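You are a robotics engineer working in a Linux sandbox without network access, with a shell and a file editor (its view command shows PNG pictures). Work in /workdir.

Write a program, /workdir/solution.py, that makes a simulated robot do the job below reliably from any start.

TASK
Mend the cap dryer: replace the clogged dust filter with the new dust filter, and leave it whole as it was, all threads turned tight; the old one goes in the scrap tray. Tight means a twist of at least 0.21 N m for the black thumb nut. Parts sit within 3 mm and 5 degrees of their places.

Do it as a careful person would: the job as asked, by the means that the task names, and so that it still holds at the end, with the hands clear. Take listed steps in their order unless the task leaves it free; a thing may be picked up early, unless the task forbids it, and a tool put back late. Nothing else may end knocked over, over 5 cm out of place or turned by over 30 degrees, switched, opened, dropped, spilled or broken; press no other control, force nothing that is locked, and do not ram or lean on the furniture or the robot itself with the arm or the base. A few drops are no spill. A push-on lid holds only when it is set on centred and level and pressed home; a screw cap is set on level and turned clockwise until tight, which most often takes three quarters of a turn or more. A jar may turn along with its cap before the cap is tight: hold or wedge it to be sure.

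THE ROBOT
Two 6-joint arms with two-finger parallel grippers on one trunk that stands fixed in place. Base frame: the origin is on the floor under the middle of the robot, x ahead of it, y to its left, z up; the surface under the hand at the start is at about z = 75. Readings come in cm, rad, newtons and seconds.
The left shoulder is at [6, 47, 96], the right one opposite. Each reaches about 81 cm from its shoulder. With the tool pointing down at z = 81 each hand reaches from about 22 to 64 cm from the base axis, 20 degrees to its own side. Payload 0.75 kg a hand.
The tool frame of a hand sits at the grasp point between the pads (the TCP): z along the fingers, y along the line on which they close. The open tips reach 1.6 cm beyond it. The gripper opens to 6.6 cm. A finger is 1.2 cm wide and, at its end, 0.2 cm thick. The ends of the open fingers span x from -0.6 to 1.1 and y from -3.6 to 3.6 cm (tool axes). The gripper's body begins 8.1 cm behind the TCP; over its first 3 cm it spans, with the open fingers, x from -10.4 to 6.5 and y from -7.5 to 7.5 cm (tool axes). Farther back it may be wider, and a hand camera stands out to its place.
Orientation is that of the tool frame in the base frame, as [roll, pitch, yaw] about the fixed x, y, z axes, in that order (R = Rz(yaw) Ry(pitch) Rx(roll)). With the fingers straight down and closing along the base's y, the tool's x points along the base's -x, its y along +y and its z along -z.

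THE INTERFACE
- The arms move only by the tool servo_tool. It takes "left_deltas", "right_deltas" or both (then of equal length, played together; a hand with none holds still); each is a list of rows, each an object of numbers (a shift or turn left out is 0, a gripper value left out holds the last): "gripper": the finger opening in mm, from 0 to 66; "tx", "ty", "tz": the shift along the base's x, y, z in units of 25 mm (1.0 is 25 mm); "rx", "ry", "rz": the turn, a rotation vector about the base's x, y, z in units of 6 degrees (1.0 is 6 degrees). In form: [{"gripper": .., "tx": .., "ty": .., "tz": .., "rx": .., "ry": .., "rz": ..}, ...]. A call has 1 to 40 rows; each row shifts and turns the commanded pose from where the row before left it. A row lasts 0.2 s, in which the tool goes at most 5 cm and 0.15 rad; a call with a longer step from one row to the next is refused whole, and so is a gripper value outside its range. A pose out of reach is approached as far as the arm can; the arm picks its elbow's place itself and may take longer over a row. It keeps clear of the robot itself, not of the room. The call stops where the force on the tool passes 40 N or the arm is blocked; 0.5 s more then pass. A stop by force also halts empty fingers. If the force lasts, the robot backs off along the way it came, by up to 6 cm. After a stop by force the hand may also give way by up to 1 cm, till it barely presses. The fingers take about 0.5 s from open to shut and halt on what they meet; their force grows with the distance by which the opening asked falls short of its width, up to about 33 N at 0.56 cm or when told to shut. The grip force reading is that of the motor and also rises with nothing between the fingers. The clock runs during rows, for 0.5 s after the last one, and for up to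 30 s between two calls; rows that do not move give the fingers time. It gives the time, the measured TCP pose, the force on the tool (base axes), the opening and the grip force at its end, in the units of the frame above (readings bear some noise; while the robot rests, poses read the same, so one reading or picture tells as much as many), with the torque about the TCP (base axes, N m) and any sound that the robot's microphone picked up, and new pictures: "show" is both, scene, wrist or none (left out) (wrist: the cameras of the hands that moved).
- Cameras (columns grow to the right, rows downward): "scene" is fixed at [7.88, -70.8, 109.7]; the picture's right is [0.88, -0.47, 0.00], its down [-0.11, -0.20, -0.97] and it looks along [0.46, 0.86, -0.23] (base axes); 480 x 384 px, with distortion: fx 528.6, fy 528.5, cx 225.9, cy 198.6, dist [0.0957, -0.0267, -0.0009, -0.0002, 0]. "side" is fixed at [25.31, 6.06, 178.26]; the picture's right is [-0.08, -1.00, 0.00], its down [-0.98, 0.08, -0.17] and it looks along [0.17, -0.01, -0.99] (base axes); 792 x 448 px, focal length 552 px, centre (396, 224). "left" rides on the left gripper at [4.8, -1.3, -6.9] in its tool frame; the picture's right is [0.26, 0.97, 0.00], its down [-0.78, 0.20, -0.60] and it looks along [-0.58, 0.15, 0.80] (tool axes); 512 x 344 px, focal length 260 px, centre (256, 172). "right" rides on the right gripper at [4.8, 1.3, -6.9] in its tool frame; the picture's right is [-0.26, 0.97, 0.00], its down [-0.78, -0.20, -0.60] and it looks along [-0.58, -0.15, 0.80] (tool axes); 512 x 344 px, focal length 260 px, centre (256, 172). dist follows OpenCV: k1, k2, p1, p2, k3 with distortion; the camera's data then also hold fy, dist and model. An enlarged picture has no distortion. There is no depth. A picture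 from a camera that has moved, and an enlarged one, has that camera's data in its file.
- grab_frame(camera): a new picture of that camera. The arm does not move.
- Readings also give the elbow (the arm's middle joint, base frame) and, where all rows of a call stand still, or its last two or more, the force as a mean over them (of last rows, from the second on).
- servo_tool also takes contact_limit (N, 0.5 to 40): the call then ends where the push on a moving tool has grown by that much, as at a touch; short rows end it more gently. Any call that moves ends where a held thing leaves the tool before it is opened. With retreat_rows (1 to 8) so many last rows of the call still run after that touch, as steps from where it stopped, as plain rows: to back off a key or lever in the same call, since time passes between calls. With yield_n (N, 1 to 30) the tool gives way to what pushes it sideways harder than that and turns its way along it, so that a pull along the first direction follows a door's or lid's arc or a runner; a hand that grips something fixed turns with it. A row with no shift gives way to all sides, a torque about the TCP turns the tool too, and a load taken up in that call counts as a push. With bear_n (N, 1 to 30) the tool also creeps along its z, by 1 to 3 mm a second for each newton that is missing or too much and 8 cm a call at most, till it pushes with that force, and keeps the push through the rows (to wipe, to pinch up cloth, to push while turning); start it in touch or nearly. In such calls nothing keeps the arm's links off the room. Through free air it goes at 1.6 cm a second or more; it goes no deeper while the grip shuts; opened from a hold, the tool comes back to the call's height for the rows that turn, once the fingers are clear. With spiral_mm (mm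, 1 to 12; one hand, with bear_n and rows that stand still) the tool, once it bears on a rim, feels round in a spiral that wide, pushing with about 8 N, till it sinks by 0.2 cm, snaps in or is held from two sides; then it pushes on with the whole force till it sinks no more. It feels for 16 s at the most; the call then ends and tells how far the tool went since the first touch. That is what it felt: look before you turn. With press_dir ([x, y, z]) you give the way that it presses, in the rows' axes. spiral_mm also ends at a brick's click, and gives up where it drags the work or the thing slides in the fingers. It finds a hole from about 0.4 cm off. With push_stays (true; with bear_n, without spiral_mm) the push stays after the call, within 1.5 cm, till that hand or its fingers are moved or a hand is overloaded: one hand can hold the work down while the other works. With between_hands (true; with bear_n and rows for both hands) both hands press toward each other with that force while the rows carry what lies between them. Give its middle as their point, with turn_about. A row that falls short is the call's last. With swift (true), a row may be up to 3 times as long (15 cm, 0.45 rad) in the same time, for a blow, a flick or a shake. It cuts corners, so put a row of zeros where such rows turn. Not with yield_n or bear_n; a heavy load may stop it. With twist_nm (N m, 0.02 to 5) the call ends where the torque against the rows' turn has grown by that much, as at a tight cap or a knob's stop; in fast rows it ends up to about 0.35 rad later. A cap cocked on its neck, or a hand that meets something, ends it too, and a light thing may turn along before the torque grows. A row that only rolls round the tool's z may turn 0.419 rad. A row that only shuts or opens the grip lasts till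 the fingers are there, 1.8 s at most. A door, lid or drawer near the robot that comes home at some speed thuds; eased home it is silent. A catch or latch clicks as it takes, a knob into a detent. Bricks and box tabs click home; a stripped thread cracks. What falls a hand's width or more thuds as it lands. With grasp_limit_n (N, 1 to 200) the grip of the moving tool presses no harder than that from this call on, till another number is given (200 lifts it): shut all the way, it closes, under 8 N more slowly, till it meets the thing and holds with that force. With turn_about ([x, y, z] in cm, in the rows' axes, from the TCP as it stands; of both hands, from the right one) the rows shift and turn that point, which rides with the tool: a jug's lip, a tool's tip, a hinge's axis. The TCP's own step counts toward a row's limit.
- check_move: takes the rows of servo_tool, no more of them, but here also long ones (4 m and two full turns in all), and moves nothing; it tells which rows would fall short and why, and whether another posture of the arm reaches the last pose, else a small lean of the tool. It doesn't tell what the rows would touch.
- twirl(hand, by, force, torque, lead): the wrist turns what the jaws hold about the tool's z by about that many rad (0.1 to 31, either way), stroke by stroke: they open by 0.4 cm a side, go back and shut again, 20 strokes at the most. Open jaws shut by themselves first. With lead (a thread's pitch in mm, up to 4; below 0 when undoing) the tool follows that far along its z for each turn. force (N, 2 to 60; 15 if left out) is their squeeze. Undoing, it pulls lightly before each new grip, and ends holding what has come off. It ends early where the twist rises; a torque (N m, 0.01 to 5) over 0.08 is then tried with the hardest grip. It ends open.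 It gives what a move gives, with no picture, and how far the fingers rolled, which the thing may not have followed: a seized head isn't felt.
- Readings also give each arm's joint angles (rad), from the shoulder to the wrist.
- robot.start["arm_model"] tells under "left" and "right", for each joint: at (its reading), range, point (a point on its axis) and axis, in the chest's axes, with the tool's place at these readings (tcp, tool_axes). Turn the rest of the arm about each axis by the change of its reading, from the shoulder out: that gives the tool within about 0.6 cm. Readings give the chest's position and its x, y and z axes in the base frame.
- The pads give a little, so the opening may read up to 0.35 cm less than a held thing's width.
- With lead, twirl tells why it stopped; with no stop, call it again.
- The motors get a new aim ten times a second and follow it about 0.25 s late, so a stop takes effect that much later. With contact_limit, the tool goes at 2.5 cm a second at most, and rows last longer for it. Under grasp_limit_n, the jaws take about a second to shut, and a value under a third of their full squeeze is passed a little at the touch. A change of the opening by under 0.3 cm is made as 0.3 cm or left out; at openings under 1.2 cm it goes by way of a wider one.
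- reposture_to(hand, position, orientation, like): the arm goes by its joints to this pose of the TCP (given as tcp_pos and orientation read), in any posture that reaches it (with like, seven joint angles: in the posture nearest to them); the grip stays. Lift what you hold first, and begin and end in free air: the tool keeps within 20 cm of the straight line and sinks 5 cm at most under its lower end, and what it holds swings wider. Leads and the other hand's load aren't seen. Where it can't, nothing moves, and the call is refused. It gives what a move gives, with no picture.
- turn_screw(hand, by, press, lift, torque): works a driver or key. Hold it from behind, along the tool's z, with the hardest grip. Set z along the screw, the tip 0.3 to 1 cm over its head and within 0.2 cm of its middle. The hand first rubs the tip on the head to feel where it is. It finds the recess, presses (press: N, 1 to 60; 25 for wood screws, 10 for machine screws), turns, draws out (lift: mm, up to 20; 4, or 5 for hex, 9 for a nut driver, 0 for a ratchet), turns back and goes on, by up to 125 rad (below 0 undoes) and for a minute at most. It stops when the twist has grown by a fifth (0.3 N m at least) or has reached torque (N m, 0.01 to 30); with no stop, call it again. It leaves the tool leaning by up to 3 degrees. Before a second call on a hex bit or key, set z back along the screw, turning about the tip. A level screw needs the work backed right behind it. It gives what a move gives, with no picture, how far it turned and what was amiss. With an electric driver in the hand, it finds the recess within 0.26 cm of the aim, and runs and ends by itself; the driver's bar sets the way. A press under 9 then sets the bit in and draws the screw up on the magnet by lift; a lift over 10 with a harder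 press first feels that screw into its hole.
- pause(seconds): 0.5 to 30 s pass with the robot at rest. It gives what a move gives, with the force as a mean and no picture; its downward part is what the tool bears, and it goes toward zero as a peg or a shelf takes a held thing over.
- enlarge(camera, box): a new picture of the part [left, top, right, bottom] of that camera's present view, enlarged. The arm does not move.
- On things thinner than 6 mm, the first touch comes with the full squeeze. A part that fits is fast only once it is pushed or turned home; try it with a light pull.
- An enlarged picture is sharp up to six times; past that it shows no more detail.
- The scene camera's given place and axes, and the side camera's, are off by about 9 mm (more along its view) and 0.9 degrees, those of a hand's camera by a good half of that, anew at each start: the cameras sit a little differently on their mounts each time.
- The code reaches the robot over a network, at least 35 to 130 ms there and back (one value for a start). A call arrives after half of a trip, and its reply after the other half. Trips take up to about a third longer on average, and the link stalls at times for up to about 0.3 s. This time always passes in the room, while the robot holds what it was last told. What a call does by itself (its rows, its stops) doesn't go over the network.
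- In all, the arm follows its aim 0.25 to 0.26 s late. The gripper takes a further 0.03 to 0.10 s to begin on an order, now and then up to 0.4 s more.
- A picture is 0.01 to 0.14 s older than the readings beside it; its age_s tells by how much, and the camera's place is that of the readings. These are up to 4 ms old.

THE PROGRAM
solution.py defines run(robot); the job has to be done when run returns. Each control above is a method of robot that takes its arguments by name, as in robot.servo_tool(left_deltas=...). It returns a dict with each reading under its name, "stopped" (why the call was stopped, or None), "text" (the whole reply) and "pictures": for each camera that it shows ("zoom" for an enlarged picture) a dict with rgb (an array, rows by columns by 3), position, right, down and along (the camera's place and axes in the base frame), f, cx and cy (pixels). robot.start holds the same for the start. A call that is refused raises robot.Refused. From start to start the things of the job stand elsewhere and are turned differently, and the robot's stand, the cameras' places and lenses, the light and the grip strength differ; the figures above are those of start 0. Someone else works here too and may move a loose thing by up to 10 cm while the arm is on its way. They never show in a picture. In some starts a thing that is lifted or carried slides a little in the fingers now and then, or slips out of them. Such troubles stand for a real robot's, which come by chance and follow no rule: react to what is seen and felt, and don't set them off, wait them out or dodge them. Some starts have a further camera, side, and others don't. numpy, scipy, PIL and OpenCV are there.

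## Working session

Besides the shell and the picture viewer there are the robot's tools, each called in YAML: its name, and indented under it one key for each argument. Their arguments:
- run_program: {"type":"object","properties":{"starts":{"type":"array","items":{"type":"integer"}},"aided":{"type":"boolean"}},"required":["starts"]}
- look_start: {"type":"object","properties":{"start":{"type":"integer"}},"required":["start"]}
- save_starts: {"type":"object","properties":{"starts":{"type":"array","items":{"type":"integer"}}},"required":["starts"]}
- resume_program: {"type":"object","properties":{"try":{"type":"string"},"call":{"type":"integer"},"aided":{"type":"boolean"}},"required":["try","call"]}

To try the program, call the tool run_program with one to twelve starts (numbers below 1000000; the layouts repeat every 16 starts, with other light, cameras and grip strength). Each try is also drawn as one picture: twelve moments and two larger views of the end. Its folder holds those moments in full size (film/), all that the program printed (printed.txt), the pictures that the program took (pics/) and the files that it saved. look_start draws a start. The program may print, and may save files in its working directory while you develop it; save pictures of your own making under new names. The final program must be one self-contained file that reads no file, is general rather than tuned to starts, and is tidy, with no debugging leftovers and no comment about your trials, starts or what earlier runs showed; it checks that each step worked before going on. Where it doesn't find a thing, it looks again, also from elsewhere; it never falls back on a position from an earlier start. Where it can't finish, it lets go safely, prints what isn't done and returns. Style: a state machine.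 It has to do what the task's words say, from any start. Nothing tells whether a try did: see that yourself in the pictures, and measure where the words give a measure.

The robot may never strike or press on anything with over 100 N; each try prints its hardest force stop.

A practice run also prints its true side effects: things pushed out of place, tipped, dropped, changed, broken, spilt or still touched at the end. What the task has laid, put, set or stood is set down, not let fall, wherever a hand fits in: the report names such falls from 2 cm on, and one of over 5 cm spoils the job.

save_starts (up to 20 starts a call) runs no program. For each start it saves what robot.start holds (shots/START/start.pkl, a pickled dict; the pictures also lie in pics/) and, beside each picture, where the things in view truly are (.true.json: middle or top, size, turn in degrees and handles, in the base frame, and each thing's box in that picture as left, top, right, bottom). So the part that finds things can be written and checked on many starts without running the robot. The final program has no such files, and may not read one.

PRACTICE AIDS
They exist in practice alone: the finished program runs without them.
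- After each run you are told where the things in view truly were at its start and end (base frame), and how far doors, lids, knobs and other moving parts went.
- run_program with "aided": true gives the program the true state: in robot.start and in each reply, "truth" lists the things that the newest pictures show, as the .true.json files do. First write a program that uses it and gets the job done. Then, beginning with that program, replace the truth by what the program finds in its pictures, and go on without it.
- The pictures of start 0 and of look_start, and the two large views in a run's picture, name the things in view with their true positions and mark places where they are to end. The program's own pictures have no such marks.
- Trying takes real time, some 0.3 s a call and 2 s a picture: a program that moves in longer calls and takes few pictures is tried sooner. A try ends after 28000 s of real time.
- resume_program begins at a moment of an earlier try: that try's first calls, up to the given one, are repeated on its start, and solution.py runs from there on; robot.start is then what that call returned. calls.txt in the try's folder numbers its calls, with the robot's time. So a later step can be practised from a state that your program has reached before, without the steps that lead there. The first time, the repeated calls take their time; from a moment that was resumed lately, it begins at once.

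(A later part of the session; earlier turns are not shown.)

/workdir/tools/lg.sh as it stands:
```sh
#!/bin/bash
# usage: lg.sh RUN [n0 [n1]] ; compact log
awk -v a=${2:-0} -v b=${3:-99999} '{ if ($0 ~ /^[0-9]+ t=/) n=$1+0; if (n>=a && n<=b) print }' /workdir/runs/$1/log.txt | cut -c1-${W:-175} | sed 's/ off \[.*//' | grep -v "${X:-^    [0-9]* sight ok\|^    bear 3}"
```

```bash
cd /workdir && W=200 tools/lg.sh 050_start218 100 330 | head -90; sed -n 160,216p runs/050_start218/rows.txt | cut -c1-230
```

```text
135 t=306 real=331 DRAW_OFF first thumb nut 
    wind [-0.8  1. ] {'play': 0.3, 'keep_hold': True} out 5.81 rise 0.60 nut-axis [-0.46 -0.31  0.39] [-0.13 -0.14  0.06] droop 0.48 t 312 
    144 hangs True rise 0.77 ['0.83/68 d=0.82', '0.73/59 d=0.82', '0.75/61 d=0.82'] Fz -10.1
146 t=319 real=349 DRAW_OFF first thumb nut 
    wind [-0.8  1. ] {'play': 0.3, 'keep_hold': True} out 5.94 rise 0.70 nut-axis [ 0.31 -0.38 -0.08] [ 0.09 -0.1   0.36] droop 0.48 t 326 
    157 hangs True rise 0.28 ['0.79/65 d=0.40', '0.75/63 d=0.39', '0.76/64 d=0.39'] Fz -9.8
159 t=334 real=367 DRAW_OFF first thumb nut 
    wind [-0.8  1. ] {'play': 0.3, 'keep_hold': True} out 6.06 rise 0.70 nut-axis [ 0.25 -0.29 -0.5 ] [-0.15 -0.18  0.37] droop 0.48 t 341 
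    170 hangs True rise 0.70 ['0.79/63 d=0.90', '0.75/60 d=0.90', '0.79/63 d=0.89'] Fz -9.2
172 t=348 real=383 DRAW_OFF first thumb nut 
    wind [-0.8  1. ] {'play': 0.3, 'keep_hold': True} out 6.19 rise 0.70 nut-axis [ 0.18 -0.32  0.68] [-0.08 -0.11  0.08] droop 0.48 t 355 
    182 hangs True rise 0.62 ['0.83/68 d=0.74', '0.76/64 d=0.73', '0.77/65 d=0.73'] Fz -9.5
184 t=363 real=399 DRAW_OFF first thumb nut 
    wind [-0.8  1. ] {'play': 0.3, 'keep_hold': True} out 6.31 rise 0.70 nut-axis [ 0.23 -0.34 -0.38] [-0.36 -0.23 -0.13] droop 0.48 t 370 
    195 hangs True rise 0.68 ['0.81/69 d=0.78', '0.84/71 d=0.78', '0.83/69 d=0.78'] Fz -10.1
197 t=378 real=418 DRAW_OFF first thumb nut 
    wind [-0.8  1. ] {'play': 0.3, 'keep_hold': True} out 6.44 rise 0.70 nut-axis [ 0.44 -0.35  0.41] [-0.17 -0.13 -0.18] droop 0.48 t 386 
204 t=387 real=428 DRAW_OFF first thumb nut 
    wind [-0.8  1. ] {'play': 0.3, 'keep_hold': True} out 6.56 rise 0.70 nut-axis [-0.11 -0.19 -0.69] [-0.06 -0.02  0.28] droop 0.48 t 394 
211 t=396 real=434 DRAW_OFF first thumb nut 
    213 see_nut 0.18/14 [ 0.35  0.29 -0.22] [-0.1  0.2  0. ] at [47.35 -6.19 82.42] tilt 0.2 0.1s
    see_nut failed 0.1282051282051282
213 t=397 real=437 RECOVER first thumb nut !!!!!! the first thumb nut doesn't show on its stud
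215 t=401 real=438 SEARCH first thumb nut 
    218 find_loose 0.79/219 [-0.11  0.35 -0.11] [ 0.1 -0.4  0.1] at [ 35.4  -16.38  75.69] tilt 0.4 0.3s
    218 <genexpr> 0.46/26 [0.22 0.04 0.03] [-0.4  0.2 -0. ] at [47.23 -6.59 82.66] tilt 0.4 0.1s
    218 <genexpr> 0.42/25 [ 0.4   0.14 -0.09] [ 0.2 -0.  -0. ] at [47.41 -6.48 84.05] tilt 0.2 0.1s
    222 find_loose 0.90/140 [ 0.13 -0.11 -0.05] [-0.1 -0.1  0.8] at [ 35.53 -16.49  75.75] tilt 0.1 0.2s
    222 <genexpr> 0.43/19 [-0.19 -0.1   0.03] [-0.3  0.2  0. ] at [46.78 -6.74 82.68] tilt 0.4 0.1s
    222 <genexpr> 0.45/21 [-0.37 -0.17 -0.04] [ 0.1 -0.5 -0. ] at [46.61 -6.81 84.11] tilt 0.5 0.1s
    225 find_loose 0.92/205 [ 0.03  0.06 -0.17] [ 0.1 -0.3 -0.4] at [ 35.56 -16.44  75.63] tilt 0.3 0.4s
    225 <genexpr> 0.45/19 [-0.41 -0.21 -0.24] [ 0.3 -0.6  0. ] at [46.56 -6.85 82.41] tilt 0.6 0.1s
    225 <genexpr> 0.40/17 [0.78 0.71 0.09] [ 0.  -0.1  0. ] at [47.75 -5.94 84.25] tilt 0.1 0.1s
    225 find_loose 0.57/24 [24.75 10.31 -0.02] [ 0. -0. -0.] at [71.75  3.83 75.78] tilt 0.0 0.2s
    225 find_loose 0.71/30 [19.03  7.75  0.02] [-0.1  0.1 -0. ] at [66.03  1.27 81.32] tilt 0.2 0.2s
225 t=426 real=460 CHOOSE first thumb nut 
225 t=426 real=460 LOOK_ROUND first thumb nut 
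225 t=426 real=460 PLAN first thumb nut 
225 t=426 real=460 MAKE_ROOM first thumb nut 
225 t=426 real=460 PLAN dome cage 
225 t=426 real=461 APPROACH dome cage right -> BOARD lean 0
    228 find_loose 0.82/271 [-0.18 -0.13  0.13] [ 0.   0.4 -0. ] at [ 35.38 -16.57  75.76] tilt 0.1 0.9s
    231 find_loose 0.83/326 [-0.02 -0.03  0.04] [ 0.   0.1 -0.1] at [ 35.36 -16.6   75.81] tilt 0.2 0.9s
231 t=438 real=468 GRASP dome cage 
    234 find_loose 0.83/310 [0.03 0.01 0.01] [ 0.1 -0.  -0. ] at [ 35.4  -16.58  75.82] tilt 0.3 0.8s
236 t=444 real=472 LIFT dome cage 
    240 inspect_hold 0.81/273 [ 0.   -0.02  0.03] [-0.1 -0.  -0. ] at [ 35.31 -16.61  78.31] tilt 0.5 0.5s
240 t=447 real=475 CARRY dome cage 
241 t=455 real=480 SET_DOWN dome cage 
    243 inspect_hold 0.79/266 [-0.    0.01 -0.  ] [ 0. -0.  0.] at [ 33.91 -16.73  78.87] tilt 2.6 0.4s
    pressed [ 0.11  0.02 -0.51] [ 0.4 -0.1  0.1] part in dryer [-9.13 16.14 -0.13] F [-1.8 -1.5  6.9] 4.4s
246 t=463 real=487 RELEASE dome cage 
    251 find_loose 0.87/273 [-0.16 -0.14 -0.02] [-0.1 -0.4 -0. ] at [ 33.95 -16.58  75.78] tilt 0.4 0.5s
251 t=467 real=491 CHOOSE dome cage 
251 t=467 real=491 CHOOSE first thumb nut 
251 t=467 real=491 LOOK_ROUND first thumb nut 
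251 t=467 real=491 PLAN first thumb nut 
251 t=467 real=491 MAKE_ROOM first thumb nut 
251 t=467 real=491 PLAN new dust filter 
253 t=475 real=496 APPROACH new dust filter left -> BOARD lean 0
    257 find_loose 0.93/186 [0.1  0.07 0.19] [-0.2  0.  -0. ] at [36.84 27.11 76.06] tilt 0.1 0.2s
    260 find_loose 0.94/209 [0.01 0.   0.  ] [0.  0.1 0. ] at [36.85 27.12 76.06] tilt 0.1 0.3s
260 t=484 real=500 GRASP new dust filter 
    265 find_loose 0.95/230 [-0.02 -0.02 -0.  ] [-0.1  0.1  0. ] at [36.83 27.1  76.06] tilt 0.1 0.3s
267 t=490 real=503 LIFT new dust filter 
    271 inspect_hold 0.95/207 [ 0.01 -0.01  0.  ] [ 0.1  0.  -0. ] at [36.79 27.05 78.52] tilt 0.2 0.2s
271 t=493 real=509 CARRY new dust filter 
278 t=510 real=519 SET_DOWN new dust filter 
    280 inspect_hold 0.97/210 [-0.    0.   -0.01] [-0.  -0.1 -0. ] at [50.26 26.87 78.23] tilt 0.0 0.2s
    pressed [ 0.17 -0.07 -0.28] [-0.3 -0.5  0. ] part in dryer [ 17.6  -21.55   0.11] F [-1.5  0.7  6.9] 4.5s
283 t=518 real=526 RELEASE new dust filter 
    288 find_loose 1.00/202 [-0.02 -0.02  0.3 ] [-0.4 -0.3  0. ] at [50.41 26.77 76.1 ] tilt 0.5 0.6s
288 t=522 real=529 CHOOSE new dust filter 
288 t=522 real=529 CHOOSE first thumb nut 
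288 t=522 real=529 LOOK_ROUND first thumb nut 
288 t=522 real=529 PLAN first thumb nut 
288 t=522 real=529 MAKE_ROOM first thumb nut 
288 t=522 real=529 RECOVER first thumb nut !!!!!! no arm can move the first thumb nut
290 t=525 real=531 SEARCH first thumb nut 
    295 find_loose 0.77/179 [-0.02  0.24 -0.09] [ 0.2 -0.8  0.1] at [ 33.93 -16.34  75.71] tilt 0.9 0.3s
    295 <genexpr> 0.34/18 [ 0.26  0.24 -0.19] [-0.4  0.4  0. ] at [47.26 -6.36 82.38] tilt 0.6 0.1s
    295 <genexpr> 0.34/20 [ 0.76  0.86 -0.04] [-0.5  0.4 -0. ] at [47.77 -5.75 84.03] tilt 0.6 0.1s
    295 find_loose 0.44/19 [ 0.19 -8.79  0.04] [-0.1 -0.1  0. ] at [ 49.47 -13.66  75.84] tilt 0.1 0.1s
    295 find_loose 0.82/42 [ 0.42  0.09 -0.22] [-0.1  0.   0. ] at [49.7  -4.78 81.08] tilt 0.1 0.2s
295 t=532 real=540 CHOOSE first thumb nut 
295 t=532 real=540 LOOK_ROUND first thumb nut 
295 t=532 real=540 PLAN first thumb nut 
295 t=532 real=540 MAKE_ROOM first thumb nut 
295 t=532 real=540 RECOVER first thumb nut !!!!!! no arm can move the first thumb nut
297 t=539 real=543 SEARCH first thumb nut 
200 381.2 r 2 [-0.03  0.62  1.04  1.06 -2.51 -0.02]   | [47.31, -7.9, 83.61] F [14.5, 12.4, -2.5] M [-0.11, 0.24, 0.03] w 3.84 q [0.731, 0.827, 0.0, 1.03, 0.08, 1.185, 2.702] 
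201 382.3 r 2 [-0.31  0.25  0.69  0.12 -0.05  0.21]   | [47.06, -7.6, 84.06] F [9.8, 8.0, -5.4] M [0.15, -0.26, -0.03] w 3.84 q [0.74, 0.819, 0.0, 1.03, 0.079, 1.19, 2.71] 
202 383.1 r 1 [ 0.11 -0.07  0.19  0.3  -0.25  0.12]   | [47.04, -7.56, 84.45] F [13.7, 12.9, -2.0] M [-0.29, 0.16, 0.01] w 3.84 q [0.74, 0.808, 0.0, 1.037, 0.08, 1.185, 2.702] 
203 385.6 r 6 [-0.05 -0.08 -0.84 -2.07 -4.99 45.35] 0.0 {'grasp_limit_n': 8.0} | [46.93, -7.58, 84.71] F [-10.8, -9.6, -0.3] M [0.1, -0.22, -0.07] w 2.76 q [0.737, 0.81, 0.0, 1.028, 0.094, 1.203, 1.901] 
204 387.1 r 3 [  0.     0.     0.     0.76   6.1  -45.42] 38.0  | [47.1, -7.62, 84.97] F [-4.5, -4.5, 0.9] M [-0.04, 0.1, 0.01] w 3.84 q [0.738, 0.815, 0.0, 1.009, 0.077, 1.222, 2.705] 
205 387.9 r 1 [0. 0. 0. 0. 0. 0.]   | [47.11, -7.62, 84.96] F [-2.6, -2.5, 2.4] M [-0.13, 0.13, 0.07] w 3.84 q [0.738, 0.815, 0.0, 1.009, 0.077, 1.222, 2.705] 
207 389.8 r 2 [-0.15 -0.07 -1.35 -0.04  0.26  0.1 ]   | [47.2, -7.6, 84.14] F [1.8, 1.7, 3.8] M [-0.2, 0.2, 0.05] w 3.84 q [0.738, 0.819, 0.0, 1.028, 0.077, 1.187, 2.705] 
208 390.7 r 1 [-0.08  0.06  1.12  0.57 -0.24 -0.04]   | [47.03, -7.62, 84.02] F [9.6, 8.5, -0.7] M [0.14, -0.26, 0.01] w 3.84 q [0.738, 0.819, 0.0, 1.033, 0.08, 1.187, 2.705] 
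209 391.5 r 1 [ 0.15  0.1   0.36  0.28 -0.33  0.08]   | [46.93, -7.65, 83.99] F [6.9, 5.7, -1.6] M [-0.16, 0.04, -0.01] w 3.84 q [0.738, 0.819, 0.0, 1.033, 0.084, 1.192, 2.698] 
210 393.9 r 6 [ 0.11 -0.09 -0.08 -1.35 -5.69 45.1 ] 0.0 {'grasp_limit_n': 8.0} | [47.01, -7.56, 84.76] F [-6.1, -5.1, -0.9] M [0.05, -0.08, -0.03] w 2.76 q [0.731, 0.82, 0.0, 1.007, 0.106, 1.223, 1.89] 
211 396.1 r 3 [  0.     0.     0.     0.13   6.25 -45.41] 38.0  | [47.2, -7.6, 84.94] F [-7.0, -6.5, 0.0] M [0.11, -0.06, -0.02] w 3.84 q [0.735, 0.82, 0.0, 0.995, 0.084, 1.232, 2.704] 
212 396.9 r 1 [0. 0. 0. 0. 0. 0.]   | [47.22, -7.62, 84.94] F [-9.1, -9.2, -0.6] M [0.22, -0.13, -0.06] w 3.84 q [0.735, 0.822, 0.0, 0.995, 0.082, 1.232, 2.705] 
214 399.3 r 1 [0. 0. 0. 0. 0. 0.] 41.0 {'grasp_limit_n': 40.0} | [47.18, -7.6, 84.95] F [-10.8, -11.0, -0.9] M [0.23, -0.14, -0.05] w 4.14 q [0.737, 0.822, 0.0, 0.993, 0.08, 1.234, 2.707] 
215 400.9 r 5 [ 0.06  0.09  2.92  0.08 -0.44 -0.18]   | [47.12, -7.73, 86.16] F [0.8, -0.9, -6.2] M [0.21, -0.19, -0.03] w 4.14 q [0.737, 0.824, 0.0, 0.949, 0.075, 1.3, 2.712] 
216 402.6 r 4 [ 1.11 -0.38  4.17 14.38 -8.34 12.98] 66.0  | [48.37, -7.78, 90.78] F [13.6, 11.1, -1.4] M [-0.2, 0.14, 0.07] w 6.6 q [0.668, 0.635, 0.0, 1.182, 0.269, 1.033, 2.323] 
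217 403.4 r 1 [0. 0. 0. 0. 0. 0.]   | [48.33, -7.79, 90.75] F [13.8, 11.0, -1.1] M [-0.21, 0.15, 0.09] w 6.6 q [0.668, 0.634, 0.0, 1.185, 0.271, 1.031, 2.321] 
219 408.6 r 3 [-0.03 -0.06  6.21 -0.21 -0.25 -0.25] 66.0  | [48.41, -7.79, 96.45] F [0.5, 0.7, -5.6] M [0.17, -0.14, -0.04] w 6.6 q [0.668, 0.599, 0.0, 1.054, 0.246, 1.194, 2.379] 
220 417.2 r 40 [ -3.98  -0.61  -0.47 -99.34 -23.54 237.1 ] 66.0  | [44.53, -8.42, 97.83] F [-9.0, -15.0, -3.2] M [0.26, -0.05, 0.12] w 6.6 q [0.988, 0.724, 0.0, 0.846, -0.578, 1.616, -1.709] 
221 418.1 r 1 [0. 0. 0. 0. 0. 0.]   | [44.52, -8.39, 97.83] F [-8.4, -12.4, -3.9] M [0.22, -0.01, 0.17] w 6.6 q [0.99, 0.728, 0.0, 0.841, -0.581, 1.621, -1.712] 
223 425.1 r 17 [  -8.35   -4.7     9.36   35.67    3.35 -101.79] 66.0  | [36.35, -12.76, 106.26] F [-0.3, -0.5, -5.7] M [0.16, -0.2, 0.0] w 6.6 q [0.867, 0.506, 0.0, 0.843, -0.054, 1.957, 0.017] 
224 425.9 r 1 [0. 0. 0. 0. 0. 0.]   | [36.33, -12.78, 106.41] F [-1.9, -1.8, -6.8] M [0.16, -0.26, 0.02] w 6.6 q [0.866, 0.506, 0.0, 0.838, -0.051, 1.962, 0.019] 
226 433.5 r 11 [ -0.52  -3.89 -17.47   7.89   0.99  62.26] 36.1  | [35.57, -17.02, 89.74] F [6.9, 8.0, 0.0] M [-0.18, 0.13, 0.04] w 3.61 q [0.798, 0.335, 0.0, 1.672, -0.01, 1.162, -1.114] 
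227 434.3 r 1 [0. 0. 0. 0. 0. 0.]   | [35.59, -17.0, 89.72] F [5.1, 6.7, -0.3] M [-0.24, 0.17, 0.02] w 3.61 q [0.798, 0.333, 0.0, 1.674, -0.01, 1.161, -1.114] 
229 437.0 r 4 [-0.26 -0.02 -4.72 -2.02  0.22  0.51]   | [35.39, -16.97, 85.74] F [0.4, 0.2, 3.1] M [-0.03, 0.09, -0.03] w 3.61 q [0.81, 0.396, 0.0, 1.724, -0.033, 1.054, -1.098] 
230 437.8 r 1 [0. 0. 0. 0. 0. 0.]   | [35.33, -17.04, 85.54] F [-2.3, -2.5, 0.6] M [0.21, -0.19, 0.01] w 3.61 q [0.81, 0.401, 0.0, 1.724, -0.033, 1.056, -1.098] 
232 440.4 r 4 [ 0.11 -0.05 -1.9   0.31  0.1  -0.1 ]   | [35.46, -16.93, 83.87] F [0.6, 1.9, 3.7] M [-0.2, 0.21, -0.03] w 3.61 q [0.808, 0.435, 0.0, 1.735, -0.033, 1.011, -1.098] 
233 441.2 r 1 [0. 0. 0. 0. 0. 0.]   | [35.46, -16.94, 83.85] F [1.8, 1.3, 3.5] M [-0.15, 0.17, -0.01] w 3.61 q [0.808, 0.435, 0.0, 1.735, -0.033, 1.011, -1.098] 
235 443.1 r 1 [ 0.14  0.02  0.12  0.7  -0.52 -0.1 ]   | [35.52, -17.03, 83.58] F [3.0, 5.1, 0.1] M [-0.27, 0.14, 0.02] w 3.61 q [0.805, 0.435, 0.0, 1.745, -0.031, 0.99, -1.103] 
236 444.1 r 1 [0. 0. 0. 0. 0. 0.] 0.0 {'grasp_limit_n': 40.0} | [35.51, -17.03, 83.55] F [5.9, 6.8, 3.2] M [-0.34, 0.12, 0.06] w 2.02 q [0.805, 0.435, 0.0, 1.747, -0.03, 0.988, -1.105] 
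237 445.1 r 2 [ 0.2   0.24  1.66  0.85 -0.89  0.14]   | [35.41, -17.15, 84.16] F [2.3, 2.3, -6.5] M [0.2, -0.24, 0.06] w 2.14 q [0.805, 0.419, 0.0, 1.747, -0.028, 1.004, -1.107] 
238 446.5 r 4 [ 0.09  0.07  1.91  0.   -0.15 -0.12]   | [35.47, -17.06, 86.03] F [-0.2, 0.0, -7.2] M [0.18, -0.23, 0.04] w 2.02 q [0.805, 0.393, 0.0, 1.719, -0.028, 1.065, -1.108] 
239 447.4 r 1 [0. 0. 0. 0. 0. 0.]   | [35.49, -17.05, 86.06] F [0.8, 0.3, -6.6] M [0.17, -0.25, 0.05] w 2.02 q [0.805, 0.393, 0.0, 1.719, -0.026, 1.065, -1.108] 
241 455.1 r 25 [  -1.23   -0.32   -0.05    1.23   -5.66 -150.53]   | [34.43, -17.17, 86.65] F [1.0, 1.8, -2.6] M [-0.12, 0.04, 0.03] w 2.02 q [0.834, 0.382, 0.0, 1.716, -0.054, 1.119, 1.562] 
242 456.0 r 1 [0. 0. 0. 0. 0. 0.]   | [34.43, -17.17, 86.66] F [1.1, 2.0, -3.0] M [-0.1, 0.05, 0.02] w 2.02 q [0.834, 0.382, 0.0, 1.716, -0.054, 1.119, 1.562] 
244 458.2 r 5 [-0.29 -0.38 -3.47  1.63 -0.    0.2 ]   | [34.31, -17.22, 84.09] F [1.4, 2.4, 3.6] M [-0.25, 0.13, -0.03] w 2.02 q [0.827, 0.401, 0.0, 1.78, -0.042, 0.993, 1.555] 
245 460.4 r 8 [0. 0. 0. 0. 0. 0.]  {'bear_n': 3.0, 'press_dir': [0, 0, -1]} | [34.41, -17.19, 83.57] F [-1.5, -1.4, 7.0] M [0.01, -0.07, 0.02] w 2.02 q [0.826, 0.41, 0.0, 1.789, -0.038, 0.97, 1.548] 
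246 462.6 r 8 [0. 0. 0. 0. 0. 0.]  {'bear_n': 3.0, 'press_dir': [0, 0, -1]} | [34.41, -17.19, 83.57] F [-1.8, -1.5, 6.9] M [0.01, -0.04, 0.01] w 2.02 q [0.826, 0.41, 0.0, 1.789, -0.038, 0.97, 1.548] 
247 463.7 r 1 [0. 0. 0. 0. 0. 0.] 36.1 {'grasp_limit_n': 40.0} | [34.34, -17.24, 83.32] F [0.0, 0.5, 3.6] M [0.2, -0.16, -0.01] w 3.63 q [0.826, 0.415, 0.0, 1.789, -0.038, 0.97, 1.548] 
248 465.1 r 4 [ 0.12  0.13  2.56  0.46 -0.52 -0.1 ]   | [34.01, -17.65, 84.6] F [-0.2, -1.3, -6.1] M [0.16, -0.24, 0.08] w 3.61 q [0.826, 0.391, 0.0, 1.78, -0.038, 1.026, 1.552] 
249 466.1 r 2 [-0.   -0.05  2.02 -0.07 -0.08 -0.17]   | [34.05, -17.63, 86.64] F [-0.7, -0.5, -6.5] M [0.19, -0.19, -0.05] w 3.61 q [0.826, 0.353, 0.0, 1.763, -0.038, 1.079, 1.552] 
250 467.0 r 1 [0. 0. 0. 0. 0. 0.]   | [34.06, -17.59, 86.74] F [-0.6, -0.6, -7.1] M [0.18, -0.21, 0.04] w 3.61 q [0.826, 0.353, 0.0, 1.759, -0.038, 1.08, 1.55] 
252 471.2 r 8 [-0.32 -0.39 23.17 -0.11 -0.15 -1.32]   | [34.16, -17.5, 110.63] F [-6.8, -7.8, -6.6] M [0.19, -0.06, -0.02] w 3.61 q [0.826, 0.209, 0.0, 1.143, -0.035, 1.819, 1.548] 
253 475.4 r 18 [ -6.39 -25.17  -1.23  -2.86  -3.14  45.  ]   | [28.03, -42.68, 109.92] F [5.3, 2.1, 4.9] M [-0.07, 0.2, -0.03] w 3.61 q [0.248, -0.482, 0.0, 1.902, -0.061, 1.651, 0.192] 
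254 477.6 l 7 [  9.18 -16.17  -0.59   1.77   7.82 -30.51] 36.800000000000004  | [37.41, 26.15, 109.67] F [-5.8, 4.1, -4.4] M [-0.09, -0.15, 0.02] w 3.7 q [0.593, 0.063, 0.0, 1.372, -0.014, 1.7, -0.007] 
255 480.0 l 9 [ -0.5    0.28 -26.04  -0.57  -1.05  -0.87] 36.800000000000004  | [36.88, 26.41, 84.2] F [1.3, -0.6, 3.2] M [0.07, 0.21, 0.07] w 3.7 q [0.595, 0.258, 0.0, 2.012, -0.017, 0.834, -0.01] 
256 480.9 l 1 [0. 0. 0. 0. 0. 0.]   | [36.87, 26.41, 84.13] F [0.8, -0.4, 3.5] M [0.13, 0.21, 0.08] w 3.7 q [0.595, 0.26, 0.0, 2.014, -0.017, 0.831, -0.01] 
258 482.7 l 4 [ 0.39 -0.06 -3.15 -0.26  0.36  0.34]   | [37.2, 26.2, 81.02] F [0.6, -0.8, 3.8] M [0.2, 0.17, -0.02] w 3.7 q [0.593, 0.34, 0.0, 2.021, -0.016, 0.744, -0.012] 
259 483.5 l 1 [0. 0. 0. 0. 0. 0.]   | [37.19, 26.21, 80.98] F [1.1, -1.1, 3.0] M [0.21, 0.2, 0.0] w 3.7 q [0.593, 0.34, 0.0, 2.021, -0.016, 0.742, -0.012] 
261 484.8 l 1 [ 0.23 -0.06 -0.36 -0.2   0.13  0.14]   | [37.12, 26.39, 80.34] F [-5.3, 3.0, 3.4] M [0.24, 0.22, -0.03] w 3.7 q [0.586, 0.36, 0.0, 2.019, -0.002, 0.738, -0.023] 
262 485.6 l 1 [ 0.32 -0.26  0.98 -0.53 -1.46 -0.19]   | [37.28, 26.38, 80.41] F [1.0, -0.1, -5.7] M [-0.07, 0.01, 0.02] w 3.7 q [0.586, 0.36, 0.0, 2.016, -0.009, 0.74, -0.021] 
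263 486.9 l 3 [-0.55  0.19 -2.18  0.79  1.24 -0.15]   | [37.35, 26.24, 79.37] F [-1.0, 1.2, 4.0] M [0.02, 0.1, -0.01] w 3.7 q [0.588, 0.384, 0.0, 2.023, -0.01, 0.7, -0.017] 
264 487.7 l 1 [0. 0. 0. 0. 0. 0.]   | [37.29, 26.26, 79.29] F [-1.9, 1.2, 1.7] M [-0.04, -0.04, 0.01] w 3.7 q [0.588, 0.386, 0.0, 2.023, -0.01, 0.7, -0.017] 
266 489.0 l 1 [-0.09  0.02 -0.28 -0.07  0.2   0.21]   | [37.27, 26.21, 79.12] F [0.9, -0.5, 3.6] M [0.16, 0.23, 0.0] w 3.7 q [0.59, 0.391, 0.0, 2.023, -0.01, 0.695, -0.016] 
267 490.0 l 1 [0. 0. 0. 0. 0. 0.] 0.0 {'grasp_limit_n': 40.0} | [37.25, 26.19, 79.09] F [-0.6, 0.2, 7.6] M [0.09, 0.31, -0.04] w 2.07 q [0.59, 0.391, 0.0, 2.023, -0.009, 0.695, -0.017] 
268 491.2 l 2 [ 0.51 -0.36  1.88 -0.8  -1.34 -0.04]   | [37.16, 26.21, 79.85] F [3.1, -1.9, -5.2] M [0.06, 0.09, 0.04] w 2.07 q [0.592, 0.372, 0.0, 2.021, -0.01, 0.721, -0.014] 
269 492.6 l 4 [ 0.02  0.02  1.73 -0.02 -0.08 -0.09]   | [37.22, 26.19, 81.55] F [0.3, -0.3, -7.3] M [-0.2, -0.17, 0.02] w 2.07 q [0.592, 0.33, 0.0, 2.012, -0.01, 0.766, -0.012] 
270 493.4 l 1 [0. 0. 0. 0. 0. 0.]   | [37.24, 26.18, 81.57] F [1.0, -0.8, -7.2] M [-0.15, -0.22, 0.06] w 2.07 q [0.592, 0.33, 0.0, 2.012, -0.01, 0.766, -0.012] 
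```

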